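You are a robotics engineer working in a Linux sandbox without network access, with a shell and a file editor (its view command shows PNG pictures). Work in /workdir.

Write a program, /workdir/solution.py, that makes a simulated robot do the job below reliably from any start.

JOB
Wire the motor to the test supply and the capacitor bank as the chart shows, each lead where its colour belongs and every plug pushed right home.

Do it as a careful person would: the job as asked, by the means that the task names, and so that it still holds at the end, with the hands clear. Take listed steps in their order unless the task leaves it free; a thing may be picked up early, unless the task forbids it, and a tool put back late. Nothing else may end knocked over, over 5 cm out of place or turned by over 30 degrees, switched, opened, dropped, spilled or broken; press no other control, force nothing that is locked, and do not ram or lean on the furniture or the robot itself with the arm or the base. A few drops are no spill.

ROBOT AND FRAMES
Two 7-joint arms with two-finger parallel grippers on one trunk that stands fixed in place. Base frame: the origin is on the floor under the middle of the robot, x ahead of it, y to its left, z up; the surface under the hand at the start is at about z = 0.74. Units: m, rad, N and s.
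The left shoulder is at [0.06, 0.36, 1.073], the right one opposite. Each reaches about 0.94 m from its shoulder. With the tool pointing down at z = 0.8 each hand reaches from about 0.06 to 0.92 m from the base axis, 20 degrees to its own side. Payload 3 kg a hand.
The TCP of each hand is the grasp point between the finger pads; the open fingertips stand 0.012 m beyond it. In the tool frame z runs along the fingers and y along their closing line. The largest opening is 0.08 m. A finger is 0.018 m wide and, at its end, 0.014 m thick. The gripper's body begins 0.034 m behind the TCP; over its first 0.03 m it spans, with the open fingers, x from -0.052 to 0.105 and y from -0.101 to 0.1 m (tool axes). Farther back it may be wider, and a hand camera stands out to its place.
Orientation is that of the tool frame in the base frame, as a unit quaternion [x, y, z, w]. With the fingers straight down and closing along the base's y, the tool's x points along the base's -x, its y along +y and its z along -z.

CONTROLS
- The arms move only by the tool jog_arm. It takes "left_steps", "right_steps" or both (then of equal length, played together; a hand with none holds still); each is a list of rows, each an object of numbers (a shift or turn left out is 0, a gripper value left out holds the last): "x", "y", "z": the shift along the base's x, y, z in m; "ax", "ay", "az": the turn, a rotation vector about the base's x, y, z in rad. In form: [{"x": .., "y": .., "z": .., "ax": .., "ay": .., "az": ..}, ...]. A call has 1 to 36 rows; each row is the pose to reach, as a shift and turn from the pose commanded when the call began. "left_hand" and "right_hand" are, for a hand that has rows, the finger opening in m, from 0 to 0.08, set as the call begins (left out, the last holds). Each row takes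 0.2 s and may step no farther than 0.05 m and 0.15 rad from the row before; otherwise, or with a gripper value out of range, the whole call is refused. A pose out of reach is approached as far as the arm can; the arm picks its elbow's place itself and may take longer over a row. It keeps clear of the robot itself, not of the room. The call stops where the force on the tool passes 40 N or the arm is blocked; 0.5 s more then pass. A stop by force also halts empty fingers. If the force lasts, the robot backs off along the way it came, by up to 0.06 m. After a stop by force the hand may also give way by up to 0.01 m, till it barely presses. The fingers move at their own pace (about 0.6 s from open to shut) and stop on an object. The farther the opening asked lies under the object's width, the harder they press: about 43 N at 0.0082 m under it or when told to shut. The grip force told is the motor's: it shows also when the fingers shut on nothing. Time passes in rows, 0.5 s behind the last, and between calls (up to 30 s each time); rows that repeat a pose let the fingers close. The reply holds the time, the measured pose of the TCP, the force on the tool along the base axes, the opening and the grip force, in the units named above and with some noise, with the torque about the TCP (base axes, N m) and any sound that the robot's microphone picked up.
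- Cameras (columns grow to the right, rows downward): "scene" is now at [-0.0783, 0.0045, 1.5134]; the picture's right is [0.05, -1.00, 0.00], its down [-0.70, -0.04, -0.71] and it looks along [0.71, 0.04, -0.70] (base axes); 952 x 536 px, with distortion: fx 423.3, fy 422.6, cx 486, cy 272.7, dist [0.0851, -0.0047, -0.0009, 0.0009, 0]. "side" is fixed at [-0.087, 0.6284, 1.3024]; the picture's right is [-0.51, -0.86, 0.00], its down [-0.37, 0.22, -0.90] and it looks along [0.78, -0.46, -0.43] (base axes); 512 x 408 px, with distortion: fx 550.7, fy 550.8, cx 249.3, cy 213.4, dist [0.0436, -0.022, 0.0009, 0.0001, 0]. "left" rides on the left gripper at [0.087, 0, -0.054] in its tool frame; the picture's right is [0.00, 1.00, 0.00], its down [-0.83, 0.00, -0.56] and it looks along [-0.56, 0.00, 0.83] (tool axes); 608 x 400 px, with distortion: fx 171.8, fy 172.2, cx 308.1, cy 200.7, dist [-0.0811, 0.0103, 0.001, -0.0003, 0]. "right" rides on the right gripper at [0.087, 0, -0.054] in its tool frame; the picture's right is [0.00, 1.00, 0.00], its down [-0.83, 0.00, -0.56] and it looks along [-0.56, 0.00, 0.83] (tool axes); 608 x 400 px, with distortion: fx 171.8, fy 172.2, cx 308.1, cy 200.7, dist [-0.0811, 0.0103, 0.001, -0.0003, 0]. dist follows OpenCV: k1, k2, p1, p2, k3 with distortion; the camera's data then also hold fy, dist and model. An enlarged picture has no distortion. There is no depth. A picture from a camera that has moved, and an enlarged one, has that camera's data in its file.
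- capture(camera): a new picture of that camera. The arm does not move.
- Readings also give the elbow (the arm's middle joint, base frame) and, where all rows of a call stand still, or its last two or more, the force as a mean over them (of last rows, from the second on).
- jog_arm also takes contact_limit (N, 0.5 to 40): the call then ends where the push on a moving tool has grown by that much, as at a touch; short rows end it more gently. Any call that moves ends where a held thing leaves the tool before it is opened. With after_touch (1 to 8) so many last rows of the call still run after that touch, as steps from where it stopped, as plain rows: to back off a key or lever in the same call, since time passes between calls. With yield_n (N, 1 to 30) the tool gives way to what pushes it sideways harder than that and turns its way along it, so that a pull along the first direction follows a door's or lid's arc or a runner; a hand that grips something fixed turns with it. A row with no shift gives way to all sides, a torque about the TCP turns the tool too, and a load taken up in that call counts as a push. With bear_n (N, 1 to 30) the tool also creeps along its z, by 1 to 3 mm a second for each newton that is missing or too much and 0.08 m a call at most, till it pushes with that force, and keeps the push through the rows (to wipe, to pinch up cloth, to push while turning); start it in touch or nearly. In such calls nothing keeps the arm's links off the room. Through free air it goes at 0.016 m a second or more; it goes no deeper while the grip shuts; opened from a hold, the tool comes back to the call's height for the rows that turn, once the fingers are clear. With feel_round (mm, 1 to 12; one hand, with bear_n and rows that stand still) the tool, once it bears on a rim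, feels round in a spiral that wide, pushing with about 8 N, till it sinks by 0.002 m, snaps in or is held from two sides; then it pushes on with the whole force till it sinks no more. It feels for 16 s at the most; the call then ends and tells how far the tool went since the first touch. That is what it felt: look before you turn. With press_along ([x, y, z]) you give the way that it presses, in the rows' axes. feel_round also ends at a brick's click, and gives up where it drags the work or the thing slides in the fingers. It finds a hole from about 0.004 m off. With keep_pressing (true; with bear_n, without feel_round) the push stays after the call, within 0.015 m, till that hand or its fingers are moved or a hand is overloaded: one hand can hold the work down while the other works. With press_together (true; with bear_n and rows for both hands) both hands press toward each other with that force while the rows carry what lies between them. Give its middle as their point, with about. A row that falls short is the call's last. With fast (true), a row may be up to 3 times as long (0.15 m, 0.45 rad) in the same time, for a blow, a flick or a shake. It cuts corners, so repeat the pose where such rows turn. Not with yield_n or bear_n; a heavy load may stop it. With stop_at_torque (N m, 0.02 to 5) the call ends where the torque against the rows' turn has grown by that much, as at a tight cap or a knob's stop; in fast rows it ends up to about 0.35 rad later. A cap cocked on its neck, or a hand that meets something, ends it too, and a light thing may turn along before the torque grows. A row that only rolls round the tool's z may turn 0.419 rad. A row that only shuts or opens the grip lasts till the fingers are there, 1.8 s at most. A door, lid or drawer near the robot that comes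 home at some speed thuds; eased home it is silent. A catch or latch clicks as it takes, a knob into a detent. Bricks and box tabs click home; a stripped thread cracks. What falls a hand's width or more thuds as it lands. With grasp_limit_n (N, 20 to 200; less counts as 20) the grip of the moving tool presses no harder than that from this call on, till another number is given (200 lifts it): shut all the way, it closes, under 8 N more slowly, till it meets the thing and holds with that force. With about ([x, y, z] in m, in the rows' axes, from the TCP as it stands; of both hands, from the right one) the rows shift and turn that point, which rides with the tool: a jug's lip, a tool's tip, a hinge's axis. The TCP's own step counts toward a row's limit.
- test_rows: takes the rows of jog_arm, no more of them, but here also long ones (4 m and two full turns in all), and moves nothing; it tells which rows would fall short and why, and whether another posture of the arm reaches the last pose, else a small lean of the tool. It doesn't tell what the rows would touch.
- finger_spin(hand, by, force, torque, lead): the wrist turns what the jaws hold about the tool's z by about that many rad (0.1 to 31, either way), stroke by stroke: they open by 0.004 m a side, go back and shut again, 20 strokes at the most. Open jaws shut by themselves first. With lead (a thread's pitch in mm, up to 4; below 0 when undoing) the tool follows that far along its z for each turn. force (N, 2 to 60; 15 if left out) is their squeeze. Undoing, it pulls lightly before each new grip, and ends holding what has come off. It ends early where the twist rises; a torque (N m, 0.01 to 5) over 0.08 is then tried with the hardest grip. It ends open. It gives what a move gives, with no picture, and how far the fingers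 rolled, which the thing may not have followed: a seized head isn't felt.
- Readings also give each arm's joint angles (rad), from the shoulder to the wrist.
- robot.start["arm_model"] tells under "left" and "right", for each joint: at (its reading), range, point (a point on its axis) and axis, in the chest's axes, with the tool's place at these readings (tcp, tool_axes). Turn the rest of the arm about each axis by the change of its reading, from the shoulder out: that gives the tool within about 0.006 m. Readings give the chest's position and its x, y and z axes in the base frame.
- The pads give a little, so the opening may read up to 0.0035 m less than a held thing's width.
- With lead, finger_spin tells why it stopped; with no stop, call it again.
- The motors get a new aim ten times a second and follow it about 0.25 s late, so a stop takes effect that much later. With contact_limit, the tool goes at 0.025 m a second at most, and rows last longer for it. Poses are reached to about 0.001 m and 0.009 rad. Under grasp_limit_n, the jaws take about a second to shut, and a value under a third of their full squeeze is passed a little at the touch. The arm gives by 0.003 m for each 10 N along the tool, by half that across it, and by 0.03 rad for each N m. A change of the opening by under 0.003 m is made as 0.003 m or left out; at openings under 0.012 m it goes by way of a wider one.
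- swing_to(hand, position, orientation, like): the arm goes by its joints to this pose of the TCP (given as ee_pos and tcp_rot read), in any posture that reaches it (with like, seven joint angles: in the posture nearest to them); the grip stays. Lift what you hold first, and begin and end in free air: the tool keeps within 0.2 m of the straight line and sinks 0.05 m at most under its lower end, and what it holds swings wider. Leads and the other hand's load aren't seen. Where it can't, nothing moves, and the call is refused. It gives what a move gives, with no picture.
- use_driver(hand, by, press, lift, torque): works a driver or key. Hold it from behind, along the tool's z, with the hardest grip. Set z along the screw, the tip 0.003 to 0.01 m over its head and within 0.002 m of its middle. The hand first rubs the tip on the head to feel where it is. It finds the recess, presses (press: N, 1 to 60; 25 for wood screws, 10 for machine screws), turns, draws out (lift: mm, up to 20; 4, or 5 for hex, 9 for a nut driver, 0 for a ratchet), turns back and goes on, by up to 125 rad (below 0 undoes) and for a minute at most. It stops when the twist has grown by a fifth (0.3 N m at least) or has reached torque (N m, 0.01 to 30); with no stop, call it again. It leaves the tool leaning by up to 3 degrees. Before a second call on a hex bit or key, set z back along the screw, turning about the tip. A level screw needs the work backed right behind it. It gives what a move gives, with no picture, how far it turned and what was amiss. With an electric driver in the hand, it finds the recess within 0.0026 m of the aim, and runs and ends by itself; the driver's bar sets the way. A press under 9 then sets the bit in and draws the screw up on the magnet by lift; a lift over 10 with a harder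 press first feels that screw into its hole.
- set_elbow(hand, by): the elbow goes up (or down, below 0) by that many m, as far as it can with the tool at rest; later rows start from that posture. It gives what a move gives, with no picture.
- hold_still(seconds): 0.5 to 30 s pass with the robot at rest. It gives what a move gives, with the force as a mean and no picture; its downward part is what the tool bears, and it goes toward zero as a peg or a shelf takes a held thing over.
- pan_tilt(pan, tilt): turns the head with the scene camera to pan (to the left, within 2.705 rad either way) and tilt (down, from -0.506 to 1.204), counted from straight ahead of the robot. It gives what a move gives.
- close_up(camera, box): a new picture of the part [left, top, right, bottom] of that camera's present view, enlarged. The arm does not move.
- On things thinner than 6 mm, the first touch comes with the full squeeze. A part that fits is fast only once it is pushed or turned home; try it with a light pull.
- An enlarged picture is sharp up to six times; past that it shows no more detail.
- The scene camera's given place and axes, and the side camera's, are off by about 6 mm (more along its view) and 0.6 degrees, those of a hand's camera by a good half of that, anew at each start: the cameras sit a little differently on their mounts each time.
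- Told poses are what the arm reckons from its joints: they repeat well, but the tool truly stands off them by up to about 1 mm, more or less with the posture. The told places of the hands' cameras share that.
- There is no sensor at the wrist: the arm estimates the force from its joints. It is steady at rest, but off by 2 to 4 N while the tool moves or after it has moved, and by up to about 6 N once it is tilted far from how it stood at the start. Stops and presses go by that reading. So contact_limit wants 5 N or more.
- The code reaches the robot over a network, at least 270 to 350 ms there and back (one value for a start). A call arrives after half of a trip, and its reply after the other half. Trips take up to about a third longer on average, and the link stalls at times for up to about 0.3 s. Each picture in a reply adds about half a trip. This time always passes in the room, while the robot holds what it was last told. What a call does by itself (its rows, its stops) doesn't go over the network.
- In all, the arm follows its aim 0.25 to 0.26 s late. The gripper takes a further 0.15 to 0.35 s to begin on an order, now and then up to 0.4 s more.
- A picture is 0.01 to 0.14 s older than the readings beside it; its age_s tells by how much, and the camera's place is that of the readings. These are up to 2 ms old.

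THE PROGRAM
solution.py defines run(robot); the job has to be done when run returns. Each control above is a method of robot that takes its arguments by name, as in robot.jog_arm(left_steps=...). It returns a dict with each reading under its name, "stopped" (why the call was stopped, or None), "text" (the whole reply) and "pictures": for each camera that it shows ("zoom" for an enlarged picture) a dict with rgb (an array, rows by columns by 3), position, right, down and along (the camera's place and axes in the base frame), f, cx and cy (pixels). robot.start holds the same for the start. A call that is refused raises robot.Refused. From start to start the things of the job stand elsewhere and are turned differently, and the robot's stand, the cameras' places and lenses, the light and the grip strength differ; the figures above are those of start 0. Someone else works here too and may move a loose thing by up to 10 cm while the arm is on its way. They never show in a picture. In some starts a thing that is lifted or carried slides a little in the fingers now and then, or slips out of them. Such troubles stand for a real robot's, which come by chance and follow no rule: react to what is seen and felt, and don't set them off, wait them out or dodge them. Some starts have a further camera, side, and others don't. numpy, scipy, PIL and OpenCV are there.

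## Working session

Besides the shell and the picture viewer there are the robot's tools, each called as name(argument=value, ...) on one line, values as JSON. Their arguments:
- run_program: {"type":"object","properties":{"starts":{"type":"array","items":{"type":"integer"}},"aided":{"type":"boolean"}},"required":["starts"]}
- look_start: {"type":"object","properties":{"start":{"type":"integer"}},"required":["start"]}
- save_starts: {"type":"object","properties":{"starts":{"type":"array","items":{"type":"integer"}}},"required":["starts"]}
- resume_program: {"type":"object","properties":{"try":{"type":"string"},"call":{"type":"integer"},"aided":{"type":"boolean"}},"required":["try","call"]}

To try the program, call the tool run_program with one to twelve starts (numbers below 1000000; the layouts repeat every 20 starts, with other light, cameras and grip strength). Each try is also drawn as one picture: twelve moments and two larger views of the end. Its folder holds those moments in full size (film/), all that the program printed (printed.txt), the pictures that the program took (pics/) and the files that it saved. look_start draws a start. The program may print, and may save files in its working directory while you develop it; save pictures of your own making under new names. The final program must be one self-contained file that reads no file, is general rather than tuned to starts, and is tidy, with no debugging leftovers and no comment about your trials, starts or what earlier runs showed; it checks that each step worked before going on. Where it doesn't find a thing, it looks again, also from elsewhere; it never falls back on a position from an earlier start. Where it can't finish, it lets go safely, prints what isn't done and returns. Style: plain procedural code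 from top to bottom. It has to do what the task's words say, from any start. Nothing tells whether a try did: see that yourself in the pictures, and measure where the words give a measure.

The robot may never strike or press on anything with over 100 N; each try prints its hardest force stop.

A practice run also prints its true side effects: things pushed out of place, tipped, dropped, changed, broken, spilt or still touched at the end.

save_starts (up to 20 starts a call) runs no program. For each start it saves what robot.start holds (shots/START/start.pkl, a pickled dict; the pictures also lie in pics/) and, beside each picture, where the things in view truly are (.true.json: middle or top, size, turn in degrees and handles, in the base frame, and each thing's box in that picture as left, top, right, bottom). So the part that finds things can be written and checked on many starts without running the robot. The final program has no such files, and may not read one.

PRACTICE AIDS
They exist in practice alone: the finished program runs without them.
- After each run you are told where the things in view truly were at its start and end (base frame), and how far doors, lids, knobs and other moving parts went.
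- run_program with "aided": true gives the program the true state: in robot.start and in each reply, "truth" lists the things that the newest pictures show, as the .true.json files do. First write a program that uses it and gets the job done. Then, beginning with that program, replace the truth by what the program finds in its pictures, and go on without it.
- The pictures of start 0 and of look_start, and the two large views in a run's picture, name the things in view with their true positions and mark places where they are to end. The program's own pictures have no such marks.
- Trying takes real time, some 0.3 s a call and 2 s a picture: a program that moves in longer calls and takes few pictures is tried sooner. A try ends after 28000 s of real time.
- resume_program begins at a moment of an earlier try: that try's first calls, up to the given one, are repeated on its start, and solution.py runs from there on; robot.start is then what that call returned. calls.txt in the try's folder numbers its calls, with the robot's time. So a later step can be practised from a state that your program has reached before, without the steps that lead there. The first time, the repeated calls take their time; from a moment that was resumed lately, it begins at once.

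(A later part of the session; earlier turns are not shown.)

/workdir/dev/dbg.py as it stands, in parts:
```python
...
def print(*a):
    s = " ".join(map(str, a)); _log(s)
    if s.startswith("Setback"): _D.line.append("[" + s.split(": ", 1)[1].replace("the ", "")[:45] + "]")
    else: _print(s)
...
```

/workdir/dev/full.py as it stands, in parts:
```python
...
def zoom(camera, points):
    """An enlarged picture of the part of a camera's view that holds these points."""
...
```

resume_program(try="019_start305", call=244, aided=true)

```text
start 305: the program ran to its end; ended at 967 s after 17 calls; force stops 0; side effects: none; picture: runs/021_start305/film.png
truly, at the start (base frame, m): red lead middle [0.63, -0.247, 0.743]; red plug middle [0.598, -0.125, 0.745], turned 180.0 degrees; red plug middle [0.642, -0.121, 0.745], turned 72.0 degrees; blue lead middle [0.604, -0.024, 0.743]; blue plug middle [0.63, 0.097, 0.746], turned 45.0 degrees; blue plug middle [0.672, 0.084, 0.745], turned -10.0 degrees; green lead middle [0.628, 0.068, 0.743]; green plug middle [0.644, 0.195, 0.746], turned -116.0 degrees; green plug middle [0.681, 0.178, 0.745], turned 158.0 degrees; yellow lead middle [0.589, 0.353, 0.742]; yellow plug middle [0.551, 0.474, 0.745], turned 24.0 degrees; yellow plug middle [0.595, 0.479, 0.745], turned 34.0 degrees; black lead middle [0.641, 0.202, 0.742]; black plug middle [0.632, 0.327, 0.745], turned 150.0 degrees; black plug middle [0.676, 0.322, 0.745], turned 152.0 degrees
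truly, at the end (base frame, m): red lead middle [0.614, -0.456, 0.744]; red plug middle [0.76, -0.479, 0.746], turned 81.0 degrees; red plug middle [0.545, -0.325, 0.746], turned -152.0 degrees; blue lead middle [0.581, 0.212, 0.768]; blue plug middle [0.711, 0.08, 0.782], turned -90.0 degrees; blue plug middle [0.448, 0.341, 0.745], turned -91.0 degrees; green lead middle [0.596, 0.215, 0.768]; green plug middle [0.712, 0.152, 0.782], turned -89.0 degrees; green plug middle [0.712, 0.28, 0.782], turned 90.0 degrees; yellow lead middle [0.599, -0.054, 0.761]; yellow plug middle [0.712, 0.044, 0.782], turned 85.0 degrees; yellow plug middle [0.712, -0.151, 0.782], turned 86.0 degrees; black lead middle [0.641, -0.11, 0.771]; black plug middle [0.712, 0.008, 0.782], turned -89.0 degrees; black plug middle [0.712, -0.227, 0.782], turned 90.0 degrees
held [('blu', [0.53, -0.23, 0.75])]
open [('blu', [0.53, -0.23, 0.75])]
up0 False [('blu', [0.56, -0.2, 0.76])]
up1 False [('blu', [0.55, -0.2, 0.83])]
up2 False [('blu', [0.55, -0.21, 0.91])]
parked [('blu', [0.45, 0.34, 0.74])]
```

```bash
cd /workdir; ls runs/021_start305/pics/*.png | xargs -n1 basename | tr '\n' ' '; python3 - <<'E'
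import cv2,numpy as np,glob
d='runs/021_start305/pics/'
z=sorted(glob.glob(d+'*zoom.png'))[-6:]; h=sorted(glob.glob(d+'*_left.png'))[-6:]
rows=[[cv2.resize(cv2.imread(f),(530,298)) for f in (z[0],z[2],z[4])],[cv2.resize(cv2.imread(f)[100:400,100:508],(530,390)) for f in (h[0],h[2],h[4])]]
cv2.imwrite('dev/a.png',np.vstack([np.hstack(r) for r in rows]))
E
```

```text
279_zoom.png 280_left.png 282_zoom.png 283_left.png 286_zoom.png 287_left.png 289_zoom.png 290_left.png 292_zoom.png 293_left.png 295_zoom.png 296_left.png 
```

View /workdir/dev/a.png

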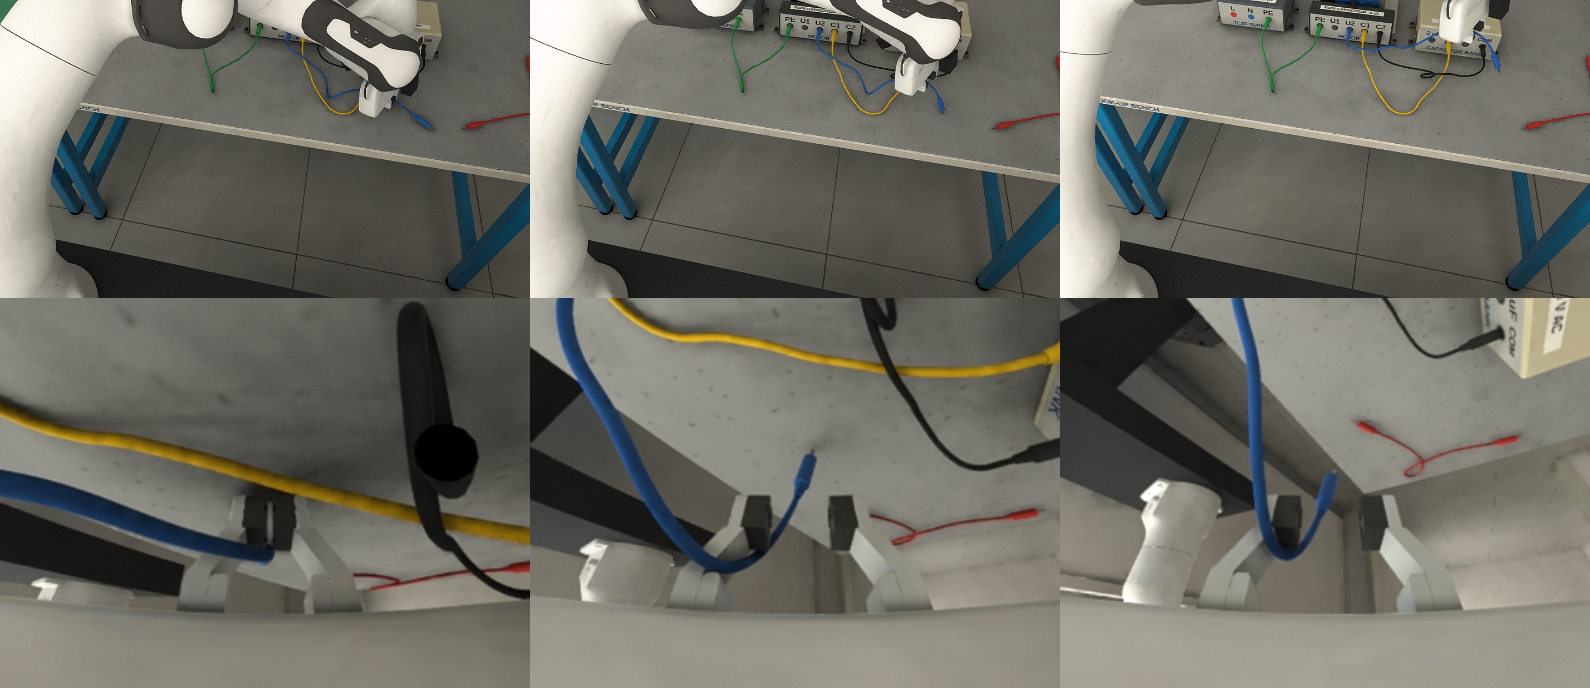

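```bash
cd /workdir
cat > dev/shed.py <<'E'
import numpy as np
def run(robot):
    s = robot.start
    hand = min(("left", "right"), key=lambda h: s[h + "_ee_pos"][2])
    from scipy.spatial.transform import Rotation as R
    T = R.from_quat(s[hand + "_tcp_rot"]); fwd = T.apply([-1, 0, 0]) * (1, 1, 0); fwd /= np.linalg.norm(fwd); left = np.cross([0, 0, 1], fwd)
    def go(rows, w=None, **k):
        a = {hand + "_steps": [dict(zip(("x", "y", "z", "ax", "ay", "az"), map(float, r))) for r in rows]}
        if w is not None: a[hand + "_hand"] = w
        r = robot.jog_arm(**a, **k)
        if r["stopped"]: print("STOP", r["stopped"][:60])
    def snap(tag):
        r = robot.capture(camera=hand)
        t = r.get("truth"); t = t["things"] if isinstance(t, dict) else t or []
        print(tag, [(x["name"][:3], round(x["top_z"] if "top_z" in x else x["centre"][2], 2)) for x in t if x["name"][:3] == ("blu" if hand == "left" else "red")], end="; ")
    def line(v, n): return [np.array(v, float) * k / n for k in range(1, n + 1)]
    def up(z): go(line([0, 0, z, 0, 0, 0], int(abs(z) / 0.03) + 1))
    def swing(axis, a, **k):
        n = int(a / (0.4 if k else 0.13)) + 1; q = [i / n for i in list(range(1, n + 1)) + list(range(n, -n - 1, -1)) + list(range(-n, 1))]
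        go([np.r_[0, 0, 0, np.array(axis) * a * f] for f in q], **k)
    MODE
E
mk(){ python3 - "$1" <<'E'
import sys; open('/workdir/solution.py','w').write(open('/workdir/dev/shed.py').read().replace('MODE',sys.argv[1]))
E
}; mk 'go([[0]*6],0.08); up(0.2); snap("wide"); up(-0.1); swing(fwd,0.6); up(0.1); snap("roll"); up(-0.1); swing(left,0.5); up(0.1); snap("pitch"); up(-0.1); swing([0,0,1],1.0); up(0.1); snap("spin")'; tail -1 solution.py
```

```text
    go([[0]*6],0.08); up(0.2); snap("wide"); up(-0.1); swing(fwd,0.6); up(0.1); snap("roll"); up(-0.1); swing(left,0.5); up(0.1); snap("pitch"); up(-0.1); swing([0,0,1],1.0); up(0.1); snap("spin")
```

resume_program(try="019_start305", call=244, aided=true)

```text
start 305: the program ran to its end; ended at 977 s after 15 calls; force stops 0; side effects: none; picture: runs/022_start305/film.png
truly, at the start (base frame, m): red lead middle [0.63, -0.247, 0.743]; red plug middle [0.598, -0.125, 0.745], turned 180.0 degrees; red plug middle [0.642, -0.121, 0.745], turned 72.0 degrees; blue lead middle [0.604, -0.024, 0.743]; blue plug middle [0.63, 0.097, 0.746], turned 45.0 degrees; blue plug middle [0.672, 0.084, 0.745], turned -10.0 degrees; green lead middle [0.628, 0.068, 0.743]; green plug middle [0.644, 0.195, 0.746], turned -116.0 degrees; green plug middle [0.681, 0.178, 0.745], turned 158.0 degrees; yellow lead middle [0.589, 0.353, 0.742]; yellow plug middle [0.551, 0.474, 0.745], turned 24.0 degrees; yellow plug middle [0.595, 0.479, 0.745], turned 34.0 degrees; black lead middle [0.641, 0.202, 0.742]; black plug middle [0.632, 0.327, 0.745], turned 150.0 degrees; black plug middle [0.676, 0.322, 0.745], turned 152.0 degrees
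truly, at the end (base frame, m): red lead middle [0.614, -0.456, 0.744]; red plug middle [0.76, -0.479, 0.746], turned 81.0 degrees; red plug middle [0.545, -0.325, 0.746], turned -152.0 degrees; blue lead middle [0.575, -0.043, 0.768]; blue plug middle [0.712, 0.08, 0.782], turned -89.0 degrees; blue plug middle [0.516, -0.223, 0.749], turned 49.0 degrees; green lead middle [0.598, 0.221, 0.77]; green plug middle [0.712, 0.28, 0.782], turned 90.0 degrees; yellow lead middle [0.599, -0.053, 0.759]; yellow plug middle [0.712, 0.044, 0.782], turned 85.0 degrees; yellow plug middle [0.712, -0.151, 0.782], turned 86.0 degrees; black lead middle [0.641, -0.11, 0.771]; black plug middle [0.712, 0.008, 0.782], turned -89.0 degrees; black plug middle [0.712, -0.227, 0.782], turned 90.0 degrees
wide [('blu', 0.79), ('blu', 0.78), ('blu', 0.75)]; roll [('blu', 0.79), ('blu', 0.78), ('blu', 0.75)]; pitch [('blu', 0.79), ('blu', 0.78), ('blu', 0.75)]; spin [('blu', 0.79), ('blu', 0.78), ('blu', 0.75)];
```

resume_program(try="019_start316", call=35, aided=true)

```text
start 316: the program ran to its end; ended at 149 s after 15 calls; force stops 0; side effects: none; picture: runs/023_start316/film.png
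truly, at the start (base frame, m): red lead middle [0.702, -0.276, 0.743]; red plug middle [0.617, -0.183, 0.745], turned -156.0 degrees; red plug middle [0.654, -0.16, 0.745], turned 108.0 degrees; blue lead middle [0.568, -0.191, 0.742]; blue plug middle [0.589, -0.069, 0.746], turned 104.0 degrees; blue plug middle [0.631, -0.081, 0.746], turned 4.0 degrees; green lead middle [0.633, 0.003, 0.742]; green plug middle [0.636, 0.123, 0.745], turned 141.0 degrees; green plug middle [0.677, 0.106, 0.745], turned 62.0 degrees; yellow lead middle [0.696, 0.358, 0.743]; yellow plug middle [0.697, 0.468, 0.745], turned 28.0 degrees; yellow plug middle [0.74, 0.477, 0.745], turned 21.0 degrees; black lead middle [0.569, 0.091, 0.742]; black plug middle [0.543, 0.214, 0.745], turned 162.0 degrees; black plug middle [0.587, 0.215, 0.745], turned 161.0 degrees
truly, at the end (base frame, m): red lead middle [0.806, -0.425, 0.755]; red plug middle [0.75, -0.487, 0.746], turned 60.0 degrees; red plug middle [0.658, -0.337, 0.746], turned -118.0 degrees; blue lead middle [0.568, -0.191, 0.742]; blue plug middle [0.589, -0.069, 0.746], turned 106.0 degrees; blue plug middle [0.631, -0.081, 0.746], turned 2.0 degrees; green lead middle [0.633, 0.003, 0.742]; green plug middle [0.636, 0.123, 0.745], turned 141.0 degrees; green plug middle [0.677, 0.106, 0.745], turned 62.0 degrees; yellow lead middle [0.696, 0.358, 0.743]; yellow plug middle [0.697, 0.468, 0.745], turned 28.0 degrees; yellow plug middle [0.74, 0.477, 0.745], turned 21.0 degrees; black lead middle [0.569, 0.091, 0.742]; black plug middle [0.543, 0.214, 0.745], turned 162.0 degrees; black plug middle [0.587, 0.215, 0.745], turned 161.0 degrees
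wide [('red', 0.96), ('red', 0.91), ('red', 0.75)]; roll [('red', 0.96), ('red', 0.91), ('red', 0.75)]; pitch [('red', 0.96), ('red', 0.91), ('red', 0.75)]; spin [('red', 0.79), ('red', 0.75), ('red', 0.75)];
```

```bash
cd /workdir; python3 - <<'E'
open('/workdir/solution.py','w').write(open('/workdir/dev/shed.py').read().replace('MODE','go([[0]*6],0.026); up(0.14); snap("up"); go([[0]*6],0.08); snap("wide"); swing([0,0,1],1.15); snap("spin"); swing([0,0,1],1.15); snap("spin2"); swing([0,0,1],1.5,fast=True); snap("fast")'))
E
```

```text
(no output)
```

resume_program(try="019_start305", call=244, aided=true)

```text
start 305: the program crashed; ended at 958 s after 6 calls; force stops 0; side effects: hu blue lead is still touched; picture: runs/024_start305/film.png
truly, at the start (base frame, m): red lead middle [0.63, -0.247, 0.743]; red plug middle [0.598, -0.125, 0.745], turned 180.0 degrees; red plug middle [0.642, -0.121, 0.745], turned 72.0 degrees; blue lead middle [0.604, -0.024, 0.743]; blue plug middle [0.63, 0.097, 0.746], turned 45.0 degrees; blue plug middle [0.672, 0.084, 0.745], turned -10.0 degrees; green lead middle [0.628, 0.068, 0.743]; green plug middle [0.644, 0.195, 0.746], turned -116.0 degrees; green plug middle [0.681, 0.178, 0.745], turned 158.0 degrees; yellow lead middle [0.589, 0.353, 0.742]; yellow plug middle [0.551, 0.474, 0.745], turned 24.0 degrees; yellow plug middle [0.595, 0.479, 0.745], turned 34.0 degrees; black lead middle [0.641, 0.202, 0.742]; black plug middle [0.632, 0.327, 0.745], turned 150.0 degrees; black plug middle [0.676, 0.322, 0.745], turned 152.0 degrees
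truly, at the end (base frame, m): red lead middle [0.614, -0.456, 0.744]; red plug middle [0.76, -0.479, 0.746], turned 81.0 degrees; red plug middle [0.545, -0.325, 0.746], turned -152.0 degrees; blue lead middle [0.582, -0.045, 0.833]; blue plug middle [0.712, 0.08, 0.782], turned -89.0 degrees; blue plug middle [0.527, -0.186, 0.839], turned 93.0 degrees; green lead middle [0.598, 0.221, 0.77]; green plug middle [0.712, 0.152, 0.782], turned -89.0 degrees; green plug middle [0.712, 0.28, 0.782], turned 90.0 degrees; yellow lead middle [0.599, -0.054, 0.761]; yellow plug middle [0.712, 0.044, 0.782], turned 85.0 degrees; yellow plug middle [0.712, -0.151, 0.782], turned 86.0 degrees; black lead middle [0.641, -0.11, 0.771]; black plug middle [0.712, 0.008, 0.782], turned -89.0 degrees; black plug middle [0.712, -0.227, 0.782], turned 90.0 degrees
up [('blu', 0.91), ('blu', 0.78), ('blu', 0.84)]; wide [('blu', 0.91), ('blu', 0.78), ('blu', 0.84)]; Traceback (most recent call last):
  File "<frozen runpy>", line 203, in _run_module_as_main
  File "<frozen runpy>", line 88, in _run_code
  File "solution.py", line 21, in run
    go([[0]*6],0.026); up(0.14); snap("up"); go([[0]*6],0.08); snap("wide"); swing([0,0,1],1.15); snap("spin"); swing([0,0,1],1.15); snap("spin2"); swing([0,0,1],1.5,fast=True); snap("fast")
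                                                                             ~~~~~^^^^^^^^^^^^^^
  File "solution.py", line 20, in swing
    go([np.r_[0, 0, 0, np.array(axis) * a * f] for f in q], **k)
    ~~^^^^^^^^^^^^^^^^^^^^^^^^^^^^^^^^^^^^^^^^^^^^^^^^^^^^^^^^^^
  File "solution.py", line 10, in go
    r = robot.jog_arm(**a, **k)
           ~~~~~~~~~~~~^^
Refused: the rows must be a list of 1 to 36 entries
```

resume_program(try="019_start316", call=35, aided=true)

```text
start 316: the program crashed; ended at 121 s after 6 calls; force stops 0; side effects: hu red lead is still touched; picture: runs/025_start316/film.png
truly, at the start (base frame, m): red lead middle [0.702, -0.276, 0.743]; red plug middle [0.617, -0.183, 0.745], turned -156.0 degrees; red plug middle [0.654, -0.16, 0.745], turned 108.0 degrees; blue lead middle [0.568, -0.191, 0.742]; blue plug middle [0.589, -0.069, 0.746], turned 104.0 degrees; blue plug middle [0.631, -0.081, 0.746], turned 4.0 degrees; green lead middle [0.633, 0.003, 0.742]; green plug middle [0.636, 0.123, 0.745], turned 141.0 degrees; green plug middle [0.677, 0.106, 0.745], turned 62.0 degrees; yellow lead middle [0.696, 0.358, 0.743]; yellow plug middle [0.697, 0.468, 0.745], turned 28.0 degrees; yellow plug middle [0.74, 0.477, 0.745], turned 21.0 degrees; black lead middle [0.569, 0.091, 0.742]; black plug middle [0.543, 0.214, 0.745], turned 162.0 degrees; black plug middle [0.587, 0.215, 0.745], turned 161.0 degrees
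truly, at the end (base frame, m): red lead middle [0.782, -0.402, 0.821]; red plug middle [0.73, -0.453, 0.854], turned -34.0 degrees; red plug middle [0.661, -0.33, 0.746], turned -121.0 degrees; blue lead middle [0.568, -0.191, 0.742]; blue plug middle [0.589, -0.069, 0.746], turned 106.0 degrees; blue plug middle [0.631, -0.081, 0.746], turned 2.0 degrees; green lead middle [0.633, 0.003, 0.742]; green plug middle [0.636, 0.123, 0.745], turned 141.0 degrees; green plug middle [0.677, 0.106, 0.745], turned 62.0 degrees; yellow lead middle [0.696, 0.358, 0.743]; yellow plug middle [0.697, 0.468, 0.745], turned 28.0 degrees; yellow plug middle [0.74, 0.477, 0.745], turned 21.0 degrees; black lead middle [0.569, 0.091, 0.742]; black plug middle [0.543, 0.214, 0.745], turned 162.0 degrees; black plug middle [0.587, 0.215, 0.745], turned 161.0 degrees
up [('red', 0.91), ('red', 0.85), ('red', 0.75)]; wide [('red', 0.9), ('red', 0.85), ('red', 0.75)]; Traceback (most recent call last):
  File "<frozen runpy>", line 203, in _run_module_as_main
  File "<frozen runpy>", line 88, in _run_code
  File "solution.py", line 21, in run
    go([[0]*6],0.026); up(0.14); snap("up"); go([[0]*6],0.08); snap("wide"); swing([0,0,1],1.15); snap("spin"); swing([0,0,1],1.15); snap("spin2"); swing([0,0,1],1.5,fast=True); snap("fast")
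                                                                             ~~~~~^^^^^^^^^^^^^^
  File "solution.py", line 20, in swing
    go([np.r_[0, 0, 0, np.array(axis) * a * f] for f in q], **k)
    ~~^^^^^^^^^^^^^^^^^^^^^^^^^^^^^^^^^^^^^^^^^^^^^^^^^^^^^^^^^^
  File "solution.py", line 10, in go
    r = robot.jog_arm(**a, **k)
           ~~~~~~~~~~~~^^
Refused: the rows must be a list of 1 to 36 entries
```

```bash
cd /workdir; ls; ls dev; cat dev/build.sh; wc -l dev/p1.py dev/p2.py dev/p3.py; cat dev/p1.py
```

```text
__pycache__
dev
pics
runs
shots
solution.py
start0
a.png
b.png
build.sh
cal.pkl
common.py
dbg.py
ed.py
exp.py
full.py
good014.py
good018.py
good019.py
lg.sh
lib0.py
m0.png
m1.png
m2.png
m2.py
m3.png
m4.png
maps.py
mont.py
o.png
old
p1.py
p2.py
p3.py
pic.py
shed.py
show.sh
t1.py
t10.py
t11.py
t12.py
t13.py
t14.py
t15.py
t16.py
t17.py
t2.py
t3.py
t4.py
t5.py
t6.py
t7.py
t8.py
t9.py
tile.py
v018
#!/bin/sh
# usage: build.sh [final | LIMIT [RESUME_STATE]]
cd /workdir
cat dev/p1.py dev/p2.py dev/p3.py > dev/full.py
if [ "$1" = final ]; then cp dev/full.py solution.py; else
{ cat dev/full.py; echo "LIMIT, RESUME = ${1:-99}, '$2'"; cat dev/dbg.py; } > solution.py; fi
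python3 -m py_compile solution.py && wc -l dev/full.py
  463 dev/p1.py
  163 dev/p2.py
  527 dev/p3.py
 1153 total
"""Wire the motor to the test supply and the capacitor bank with five banana leads.

Bench frame: u runs from the line of sockets into the boxes (the leads lie at u < 0),
v runs to the left from the motor's middle socket. Lengths are in m, angles in rad.
"""
import itertools
from types import SimpleNamespace

import cv2
import numpy as np
from scipy.optimize import least_squares
from scipy.spatial.transform import Rotation

# The twelve sockets from left to right, with their places along v.
SOCKETS = ("supply L", "supply N", "supply PE",
           "motor PE", "motor U1", "motor U2", "motor C1", "motor C2",
           "bank 2 uF", "bank 4 uF", "bank 6 uF", "bank COM")
SOCKET_V = np.array([.29, .245, .2, .072, .036, 0., -.036, -.072, -.193, -.231, -.269, -.307])
# The chart stands behind the boxes and shows the same sockets as a row of dots, spaced like this.
CHART_ROW = np.array([0., .091, .181, .351, .422, .492, .562, .632, .783, .856, .928, 1.])
COLOURS = ("yellow", "black", "green", "blue", "red")  # in the order of work

# The bench and what is bolted to it, as (u from, u to, v from, v to, top).
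TABLE_Z, SOCKET_Z = 0.74, 0.782
RING_R, RING_STANDS = 0.008, 0.0005  # the ring round a socket, and how far it stands out
BENCH = (-0.28, 0.12, -0.63, 0.54)
BLOCKS = ((0., 0.125, 0.16, 0.33, 0.82), (0., 0.045, -0.102, 0.102, 0.82),
          (0.028, 0.19, -0.012, 0.012, 0.90), (0.045, 0.19, -0.11, 0.102, 0.90),
          (0., 0.125, -0.34, -0.16, 0.82), (0.15, 0.45, 0.05, 0.65, 1.05),
          (0.005, 0.12, -0.357, 0.347, 0.765))

# A plug, measured along its axis from the middle of its body.
BODY_R, BODY_END, BOOT_END, PIN_END = 0.0055, 0.015, 0.025, 0.029
PLUG_Z, CORD_LENGTH = TABLE_Z + BODY_R, 0.40

CAMERA_AT = np.array([0.087, 0., -0.054])
CAMERA_AXES = np.array([[0., 1., 0.], [-0.8262, 0., -0.5633], [-0.5633, 0., 0.8262]])
UP = np.array([0., 0., 1.])

# The gripper in its tool frame, as points on the undersides of its fingers, body, front box and camera.
HAND_POINTS = np.array([(x, y, z) for x0, x1, half, z in ((-0.009, 0.009, 0.027, 0.012), (-0.009, 0.009, 0.034, -0.015),
                                                          (-0.026, 0.026, 0.101, -0.034), (-0.052, -0.027, 0.03, -0.036),
                                                          (0.03, 0.105, 0.025, -0.039))
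                        for x in np.linspace(x0, x1, 5) for y in np.linspace(-half, half, int(half / 0.006) + 1)])
SIDE = {"left": 1, "right": -1}
PARK_POSTURE = [-0.6, 0.3, 0., 1.7, 0., 0.9, -0.6]

TILT = 0.22
TOUCH_Z = TABLE_Z + 0.012 * np.cos(TILT) + 0.009 * np.sin(TILT)  # the TCP's height with the fingers on the bench
CARRY_Z, CLEAR_Z = 0.84, 0.94
HANG_Z, HANG_TILT, HANG_BEHIND = 1.25, 0.8, 0.055  # held so, a lead hangs clear of the bench, behind the hand
GRIP_BEHIND = 0.006  # a plug is gripped this far behind its middle
NOMINAL_HOLD = Rotation.from_euler("y", TILT - np.pi).apply([GRIP_BEHIND, 0., PLUG_Z - TOUCH_Z])
PLUG_OPENING, CORD_OPENING = 0.018, 0.022
SLACK_LENGTH = 0.36  # this far from its seated mate, a plug still has a slack cord
SNAG = 14  # N; a pull that stops a carry
STAND_OFF = 0.022  # how far from home a plug is lined up with its socket
PIN_IN = 0.0105  # nearer home than this, the pin is in its hole
HOME_GAP = 0.0008
MOST_STEPS = 70

job = SimpleNamespace()


# ---------------------------------------------------------------- geometry

def unit(v):
    return v / np.linalg.norm(v, axis=-1, keepdims=True)


def heading(yaw):
    yaw = np.asarray(yaw, float)
    return np.stack([np.cos(yaw), np.sin(yaw), 0 * yaw], -1)


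def bearing(v):
    return np.arctan2(v[..., 1], v[..., 0])


def wrap(angle):
    return (angle + np.pi) % (2 * np.pi) - np.pi


def ramp(x, low, high):
    return np.clip((x - low) / (high - low), 0, 1)


def on_bench(u, v, z, bench=None):
    """Bench coordinates to the base frame."""
    x, y, yaw = job.bench if bench is None else bench
    u, v, z = np.broadcast_arrays(u, v, z)
    return np.stack([x + u * np.cos(yaw) - v * np.sin(yaw), y + u * np.sin(yaw) + v * np.cos(yaw), z], -1)


def bench_uv(p):
    x, y, yaw = job.bench
    dx, dy = p[..., 0] - x, p[..., 1] - y
    return dx * np.cos(yaw) + dy * np.sin(yaw), dy * np.cos(yaw) - dx * np.sin(yaw)


def socket_at(i):
    return on_bench(0., SOCKET_V[i], SOCKET_Z)


def cord_root(socket):
    """Where the cord of a plug in this socket is free to bend."""
    return on_bench(-0.055, SOCKET_V[socket], SOCKET_Z)


def apart(a, b):
    return np.linalg.norm(a[..., :3] - b[..., :3], axis=-1)


# ---------------------------------------------------------------- pictures

def make_view(picture, mount):
    """An undistorted picture with its camera corrected by `mount` (a turn and a shift)."""
    axes = np.array([picture["right"], picture["down"], picture["along"]], float)
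    return SimpleNamespace(at=np.asarray(picture["position"], float) + mount[3:] @ axes,
                           axes=Rotation.from_rotvec(mount[:3]).as_matrix() @ axes, f=picture["f"],
                           centre=np.array([picture["cx"], picture["cy"]]), rgb=picture["rgb"], picture=picture)


def pixel(view, points):
    q = (points - view.at) @ view.axes.T
    return view.centre + view.f * q[..., :2] / np.maximum(q[..., 2:], 1e-3)


def lookup(image, px, outside=0):
    """Bilinear values of an image at an array of (column, row) places."""
    flat = np.clip(px.reshape(-1, 2), -5, 30000).astype(np.float32)
    count = len(flat)
    flat = np.concatenate([flat, np.zeros((-count % 1024, 2), np.float32)]).reshape(-1, 1024, 2)
    values = cv2.remap(image, flat, None, cv2.INTER_LINEAR, borderValue=(outside,) * 4)
    return values.reshape((-1,) + image.shape[2:])[:count].reshape(px.shape[:-1] + image.shape[2:])


def in_picture(view, px):
    return ((px >= 1) & (px <= np.array(view.rgb.shape[1::-1]) - 2)).all(-1)


def colour_layers(rgb, grey):
    """How much each pixel has each lead's colour (0 to 1), given what plain grey looks like there."""
    r, g, b = np.moveaxis(np.log((rgb + 8.) / (grey + 8.)).astype(np.float32), -1, 0)
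    layers = {"red": ramp(r - np.maximum(g, b), 0.35, 0.8),
              "green": ramp(g - np.maximum(r, b), 0.12, 0.36),
              "blue": ramp(b - np.maximum(r, g), 0.15, 0.42),
              "yellow": ramp(np.minimum(r, g) - b, 0.3, 0.8) * ramp(r - g, 0.75, 0.55) * ramp(g - r, 0.2, 0.05)}
    spread = np.maximum(np.maximum(r, g), b) - np.minimum(np.minimum(r, g), b)
    layers["black"] = ramp((r + g + b) / 3, -0.62, -0.95) * ramp(spread, 0.5, 0.3)
    layers["dark"] = 2.5 * ramp((r + g + b) / 3, 0., -1.4) * ramp(spread, 0.5, 0.3)
    return layers


def plug_layer(layers, colour):
    """The layer in which to look for a plug's outline. A black plug may shine as grey as a shadow."""
    return layers["dark" if colour == "black" else colour]


# ---------------------------------------------------------------- sockets

def ring_spots(view):
    """Places at socket height that look like a dark or coloured ring on a light panel."""
    x, y = np.meshgrid(np.arange(0.5, 1.0, 0.001), np.arange(-0.7, 0.8, 0.001), indexing="ij")
    dark = lookup(view.rgb, pixel(view, np.stack([x, y, 0 * x + SOCKET_Z], -1))).min(-1)
    dark = np.log(dark + np.float32(15))
    radius = np.hypot(*np.meshgrid(np.arange(-13, 14), np.arange(-13, 14)))
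    rim, disc = (radius > 9.5) & (radius < 12), (radius > 3) & (radius < 7)
    contrast = cv2.filter2D(dark, -1, rim / rim.sum() - disc / disc.sum())
    shape = cv2.matchTemplate(cv2.copyMakeBorder(dark, 13, 13, 13, 13, cv2.BORDER_REPLICATE),
                              np.float32(radius > 8.3), cv2.TM_CCOEFF_NORMED,
                              mask=np.float32((radius > 3) & (radius < 12)))
    shape = np.nan_to_num(shape, posinf=0, neginf=0) * (contrast > 0.3)
    peaks = (shape == cv2.dilate(shape, np.ones((11, 11)))) & (shape > 0.55)
    return np.stack([x[peaks], y[peaks]], -1)


def match_row(spots):
    """The bench pose (x, y, yaw) that puts most sockets on these spots, or None."""
    best, most = None, 7
    for spot in spots:
        for v in SOCKET_V[3:8]:
            for yaw in np.arange(-0.3, 0.301, 0.02):
                bench = np.r_[spot - v * heading(yaw + np.pi / 2)[:2], yaw]
                gaps = np.linalg.norm(on_bench(0., SOCKET_V, 0., bench)[:, None, :2] - spots, axis=-1).min(1)
                hits = ramp(gaps, 0.012, 0.004).sum() - 10 * np.minimum(gaps, 0.004).mean()
                if hits > most:
                    best, most = bench, hits
    return best


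def socket_marks(view):
    """Pixel places of the sockets seen in this view, as {socket number: pixel}."""
    step = 0.00025
    v, z = np.meshgrid(np.arange(-0.36, 0.34, step), SOCKET_Z + np.arange(-0.04, 0.04, step))
    px = pixel(view, on_bench(0., v, z))
    seen = in_picture(view, px)
    dark = cv2.GaussianBlur(lookup(view.rgb, px).min(-1).astype(np.float32), (0, 0), 1)
    panel = cv2.resize(cv2.morphologyEx(dark[::4, ::4], cv2.MORPH_CLOSE, np.ones((25, 25))), dark.shape[::-1])
    rings = []
    for outline in cv2.findContours(np.uint8((dark < 0.66 * panel) & seen), cv2.RETR_LIST, cv2.CHAIN_APPROX_NONE)[0]:
        m = cv2.moments(outline)
        if 0.6 < m["m00"] * step ** 2 / (np.pi * 0.008 ** 2) < 1.5:
            middle = np.array([m["m10"], m["m01"]]) / m["m00"]
            radii = np.linalg.norm(outline[:, 0] - middle, axis=1)
            if radii.std() < 0.035 * radii.mean():
                rings.append(np.array([v[0, 0], z[0, 0]]) + middle * step)
    rings = np.array(rings)
    places = np.stack([SOCKET_V, 0 * SOCKET_V + SOCKET_Z], -1)
    pairs, most = [], 0
    for scale in np.linspace(0.9, 1.1, 11):
        for ring in rings:
            for place in places[np.linalg.norm(places - ring, axis=1) < 0.06]:
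                gaps = np.linalg.norm((place + scale * (rings - ring))[:, None] - places, axis=-1)
                hits = ramp(gaps, 0.007, 0.001).sum() - 12 * np.linalg.norm(place - ring) - 3 * abs(scale - 1)
                if hits > most:
                    pairs, most = np.argwhere(gaps < 0.006), hits
    return {i: pixel(view, on_bench(0., *rings[k])) for k, i in pairs}


def adjust():
    """Fit the bench pose and the cameras' mounts to all socket sightings; returns the typical miss."""
    names = list(job.mount)
    spread = np.concatenate([[0.01] * 3 + [0.007] * 3 if n == "scene" else [0.005] * 3 + [0.003] * 3 for n in names])

    def misses(x):
        sockets = on_bench(0., SOCKET_V, SOCKET_Z, x[:3])
        out = []
        for name, picture, marks in job.sightings:
            view = make_view(picture, x[3 + 6 * names.index(name):][:6])
            seen = sockets[list(marks)]
            depth = (seen - view.at) @ view.axes[2]
            out.append(((pixel(view, seen) - list(marks.values())) * depth[:, None] / view.f).ravel())
        return np.concatenate(out)

    start = np.concatenate([job.bench] + [job.mount[n] for n in names])
    x = least_squares(lambda x: np.r_[misses(x) / 0.0004, x[3:] / spread], start, x_scale=0.001,
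                      loss="soft_l1", f_scale=3.).x
    job.bench = x[:3]
    job.mount = {n: x[3 + 6 * k:][:6] for k, n in enumerate(names)}
    return np.sqrt(np.mean(misses(x) ** 2))


def add_sighting(name, picture):
    marks = socket_marks(make_view(picture, job.mount[name]))
    if len(marks) >= 2:
        job.sightings.append((name, picture, marks))
    return len(marks)


# ---------------------------------------------------------------- the chart

def chart_wiring(view, u):
    """Read the chart, supposed to stand near `u`, as {socket number: colour}; empty if it is not clear."""
    v, z = np.meshgrid(np.arange(0.7, -0.05, -0.0005), np.arange(1.05, 0.78, -0.0005))
    rgb = lookup(cv2.GaussianBlur(view.rgb, (0, 0), 0.6), pixel(view, on_bench(u, v, z)))
    paper = cv2.blur(cv2.morphologyEx(rgb, cv2.MORPH_CLOSE, np.ones((41, 41))), (21, 21))
    ink = np.uint8((rgb / (paper + 1.)).min(-1) < 0.72)
    for outline in cv2.findContours(ink, cv2.RETR_LIST, cv2.CHAIN_APPROX_NONE)[0]:
        if cv2.contourArea(outline) < 400:
            cv2.fillPoly(ink, [outline], 1)
    thick = cv2.distanceTransform(ink, cv2.DIST_L2, cv2.DIST_MASK_PRECISE)
    dots = cv2.connectedComponentsWithStats(np.uint8(thick > 7.5))[3][1:]
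    places, least = None, 10
    for first, last in itertools.permutations(dots, 2):
        if 400 < last[0] - first[0] < 900 and abs(last[1] - first[1]) < 150:
            for slant in np.linspace(-0.3, 0.3, 13):
                along = CHART_ROW * (1 + slant) / (1 + slant * CHART_ROW)
                gaps = np.linalg.norm((first + along[:, None] * (last - first))[:, None] - dots, axis=-1)
                if gaps.min(1).max() < least:
                    places, least = dots[gaps.argmin(1)], gaps.min(1).max()
    if places is None:
        return {}
    layers = colour_layers(lookup(cv2.blur(rgb, (5, 5)), places), lookup(paper, places))
    shares = np.array([layers[colour] for colour in COLOURS])
    wiring = {socket: COLOURS[share.argmax()] for socket, share in enumerate(shares.T) if share.max() > 0.3}
    return wiring if sorted(wiring.values()) == sorted(2 * COLOURS) else {}


# ---------------------------------------------------------------- plugs and cords

def outline_contrast(layer, to_pixel, eye, middle, axis, gap, hidden=None):
    """For each supposed plug: how clearly a layer's colour ends at the plug's outline, seen from `eye`.

    Returns the contrasts (0 to 1) along the body's sides, its front end, its back end and the boot.
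    """
    middle, axis = np.broadcast_arrays(np.atleast_2d(middle), np.atleast_2d(axis))
    sight = unit(middle - eye)
    across = unit(np.cross(axis, sight))
    lean = (axis * sight).sum(-1, keepdims=True)
    forward = np.cross(across, axis) * np.where(lean < 0, 1, -1)
    slant = np.abs(lean) / np.sqrt(1 - lean ** 2)
    marks = np.array([(s, BODY_R, turn, 0, 0) for s in np.linspace(-0.013, 0.013, 7) for turn in (0, np.pi)]
                     + [(BODY_END, BODY_R, turn, 1, 1) for turn in np.linspace(0.8, np.pi - 0.8, 7)]
                     + [(-BODY_END, BODY_R, -turn, -1, 2) for t in (0.25, 0.5, 0.75, 1.) for turn in (t, np.pi - t)]
                     + [(-BODY_END - s, 0.0042 - 0.15 * s, turn, 0, 3) for s in (0.003, 0.005, 0.007, 0.009)
                        for turn in (0, np.pi)])
    s, r, turn, end, part = marks.T
    side, behind = np.abs(r * np.cos(turn)), -BODY_END - s - slant * r * np.sin(turn)
    visible = np.where(part == 2, side > np.maximum(0.0042 - 0.15 * behind, 0.002) + gap / 2,
                       (part != 3) | (behind > slant * np.sqrt(np.maximum(BODY_R ** 2 - side ** 2, 0))))
    values = []
    for grow in (-gap, gap):
        px = to_pixel(middle[:, None] + (s + end * grow)[:, None] * axis[:, None]
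                      + ((r + grow) * np.cos(turn))[:, None] * across[:, None]
                      + ((r + grow) * np.sin(turn))[:, None] * forward[:, None])
        values.append(lookup(layer, px))
        if hidden is not None and grow < 0:
            values[0] = np.maximum(values[0], 0.5 * lookup(hidden, px))
    contrast = np.clip(values[0] - values[1], -1, 1) * visible
    return [contrast[:, part == k].sum(1) / np.maximum(visible[:, part == k].sum(1), 1) for k in range(4)]


def climb(score, start, steps, rounds):
    """Maximise score(rows of parameters) by grids that shrink round the best row."""
    grid = np.stack(np.meshgrid(*[np.arange(-2, 3)] * len(start)), -1).reshape(-1, len(start))
    best, steps = np.array(start, float), np.array(steps, float)
    for _ in range(rounds):
        rows = best + grid * steps
        values = score(rows) - 1e-6 * np.abs(grid).sum(1)
        best, steps = rows[values.argmax()], steps / 2
    return best, values.max()


def table_map(views, u_range, v_range, step):
    """The bench top seen from above, as one layer per colour. The views share one camera place."""
    u, v = np.meshgrid(np.arange(*u_range, step), np.arange(*v_range, step), indexing="ij")
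    points = on_bench(u, v, PLUG_Z)
    corner, eye = np.array([v[0, 0], u[0, 0]]), views[0].at

    def to_pixel(p):
        below = eye + (p - eye) * ((PLUG_Z - eye[2]) / np.minimum(p[..., 2:] - eye[2], -1e-3))
        return (np.stack(bench_uv(below)[::-1], -1) - corner) / step

    free = np.uint8((u > BENCH[0]) & (u < BENCH[1]) & (v > BENCH[2]) & (v < BENCH[3]))
    for u0, u1, v0, v1, top in BLOCKS:
        box = on_bench(*np.meshgrid([u0, u1], [v0, v1], [TABLE_Z, min(top, eye[2] - 0.05)])).reshape(-1, 3)
        cv2.fillConvexPoly(free, cv2.convexHull(np.int32(np.round(to_pixel(box)))), 0)
    free = cv2.erode(free, np.ones((2 * round(0.002 / step) + 1,) * 2)) > 0
    layers = {colour: np.zeros(u.shape, np.float32) for colour in COLOURS + ("dark",)}
    depth = np.zeros(u.shape)
    for view in views:
        px = pixel(view, points)
        seen = in_picture(view, px) & free
        if seen.sum() < 100:
            continue
        rgb = lookup(cv2.GaussianBlur(view.rgb, (0, 0), 0.6), px)
        skip = round(0.004 / step)
        tint = np.median(rgb[seen], 0) + 1
        coarse = np.uint8(np.where(seen, rgb.mean(-1), tint.mean() - 1)[::skip, ::skip])
        coarse = cv2.medianBlur(cv2.morphologyEx(coarse, cv2.MORPH_CLOSE, np.ones((5, 5))), 15)
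        grey = cv2.resize(coarse, u.shape[::-1])[..., None] * (tint / tint.mean())
        inset = np.minimum(px[..., 0], view.rgb.shape[1] - px[..., 0])
        use = seen & (inset > depth)
        for colour, layer in colour_layers(rgb[use], grey[use]).items():
            layers[colour][use] = layer
        depth[use] = inset[use]
    return SimpleNamespace(layers=layers, points=points, step=step, eye=eye, to_pixel=to_pixel)


def others(table, colour):
    return np.max([table.layers[name] for name in COLOURS if name != colour], 0)


def find_plugs(table, colour):
    """The loose plugs of one colour on a table map, the clearest first."""
    own, covered = plug_layer(table.layers, colour), others(table, colour)
    soft = cv2.GaussianBlur(own, (0, 0), 0.0005 / table.step)
    size = 2 * round(0.0048 / table.step) + 1
    disc = cv2.getStructuringElement(cv2.MORPH_ELLIPSE, (size, size)).astype(np.float32)
    skip = max(1, round(0.0015 / table.step))
    thick = cv2.filter2D(np.minimum(own, 1), -1, disc / disc.sum())[::skip, ::skip]
    order = np.argsort(-thick.ravel())[:min(1500, int((thick > 0.66).sum()))]
    spots = table.points[::skip, ::skip].reshape(-1, 3)[order, :2]

    def score(rows, gap=0.0011):
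        middle, axis = np.c_[rows[:, :2], np.full(len(rows), PLUG_Z)], heading(rows[:, 2])
        sides, front, _, boot = outline_contrast(soft, table.to_pixel, table.eye, middle, axis, gap, covered)
        tail = table.to_pixel(middle - (BOOT_END + 0.003) * axis)
        cord = np.maximum(lookup(table.layers[colour], tail), 0.5 * lookup(covered, tail))
        return 0.45 * sides + 0.27 * front + 0.18 * boot + 0.1 * cord

    rows = np.array([(x, y, yaw) for x, y in spots for yaw in np.arange(36) * np.pi / 18]).reshape(-1, 3)
    values = score(rows, 0.0015) if len(rows) else np.zeros(0)
    plugs = []
    while len(plugs) < 4 and values.max(initial=0) > 0.45:
        row, value = climb(score, rows[values.argmax()], (0.001, 0.001, 0.06), 4)
        offset = np.c_[rows[:, :2] - row[:2], np.zeros(len(rows))]
        values[(np.abs(offset @ heading(row[2])) < 0.027) & (np.abs(offset @ heading(row[2] + np.pi / 2)) < 0.009)] = 0
        plugs.append(SimpleNamespace(at=np.r_[row[:2], PLUG_Z], yaw=wrap(row[2]), score=value))
    return sorted((p for p in plugs if p.score > (0.76 if colour == "black" else 0.62)), key=lambda p: -p.score)


def trace_cord(table, colour, start, yaw):
    """Follow a cord over a table map from `start` in the direction `yaw`; points 5 mm apart."""
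    own = cv2.GaussianBlur(table.layers[colour], (0, 0), 0.0012 / table.step)
    covered = cv2.dilate(others(table, colour), np.ones((3, 3)))
    turns = np.linspace(-0.5, 0.5, 11)
    paths, yaws, gains = start[None, None], np.array([yaw]), np.zeros(1)
    best, most = paths[0], 0
    for _ in range(round(CORD_LENGTH / 0.005)):
        new_yaws = yaws[:, None] + turns
        ends = paths[:, -1:] + 0.005 * heading(new_yaws)
        px = table.to_pixel(ends)
        new_gains = (gains[:, None] + np.maximum(lookup(own, px), 0.35 * lookup(covered, px))
                     - 0.4 - 2.5 * turns ** 2).ravel()
        order = np.argsort(-new_gains)
        cells = np.round(np.c_[ends.reshape(-1, 3)[order, :2] / 0.001, new_yaws.ravel()[order] / 0.15])
        keep = order[np.sort(np.unique(cells, axis=0, return_index=True)[1])[:60]]
        paths = np.concatenate([paths[keep // len(turns)], ends.reshape(-1, 1, 3)[keep]], 1)
        yaws, gains = new_yaws.ravel()[keep], new_gains[keep]
        if gains[0] > most:
            best, most = paths[0], gains[0]
        elif gains[0] < most - 3:
            break
    return best


def longest_stretch(table, colour):
    """The longest stretch of a cord that shows on a table map; it may be empty."""
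    seeds = table.points[cv2.erode(table.layers[colour], np.ones((2, 2))) > 0.9]
    cord = max((trace_cord(table, colour, seed, yaw) for seed in seeds[::len(seeds) // 5 + 1]
                for yaw in np.arange(4) * np.pi / 2), key=len, default=())
    return trace_cord(table, colour, cord[-1], bearing(cord[-4] - cord[-1])) if len(cord) > 5 else ()


def ring_centre(view, socket, edge):
    """Where this view shows a socket, by the upper part of its ring; `edge` is the width of an edge in it."""
    axis, across = heading(job.bench[2]), heading(job.bench[2] + np.pi / 2)
    turns = np.linspace(-0.2, np.pi + 0.2, 30)[:, None]
    outward = np.cos(turns) * across + np.sin(turns) * UP
    light = np.log(cv2.GaussianBlur(view.rgb, (0, 0), 2).min(-1) + np.float32(15))

    def place(rows):
        return socket_at(socket) + rows[..., :1] * axis + rows[..., 1:] * across

    def score(rows):
        return sum(sign * lookup(light, pixel(view, place(rows)[:, None] + (RING_R + sign * part * edge) * outward)).mean(1)
                   for sign in (-1, 1) for part in (0.3, 0.7, 1.2))

    return place(climb(score, (0., 0.), (0.001, 0.0007), 5)[0])


def seated_gap(view, colour, socket):
    """How far the plug of this colour stands out of its socket, or None if there is none."""
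    tint = np.median(view.rgb[::8, ::8].reshape(-1, 3), 0) + 1
    grey = tint / tint.mean() * np.percentile(view.rgb[::8, ::8].mean(-1), 60)
    scale = np.linalg.norm(socket_at(socket) - view.at) / view.f
    edge = max(0.0006, 1.5 * scale)
    layer = cv2.GaussianBlur(plug_layer(colour_layers(view.rgb, grey), colour), (0, 0), 0.6 * edge / scale)
    centre = ring_centre(view, socket, edge)
    # The front end does not show against a ring of the same colour.
    weights = (0.35, 0., 0.35, 0.3) if colour == "black" or socket < 3 else (0.3, 0.25, 0.2, 0.25)

    def score(rows):
        gap, aside, skew = rows.T[..., None]
        axis = heading(job.bench[2] + skew[:, 0])
        middle = centre - (BODY_END + gap) * axis + aside * np.cross(UP, axis)
        return np.dot(weights, outline_contrast(layer, lambda p: pixel(view, p), view.at, middle, axis, edge))

    fits = [climb(score, (gap, 0., 0.), (0.001, 0.0002, 0.02), 4) for gap in (0., 0.005, 0.009)]
    (gap, _, _), clarity = max(fits, key=lambda fit: fit[1])
    return gap + RING_STANDS if clarity > (0.6 if colour == "black" else 0.45) else None
```

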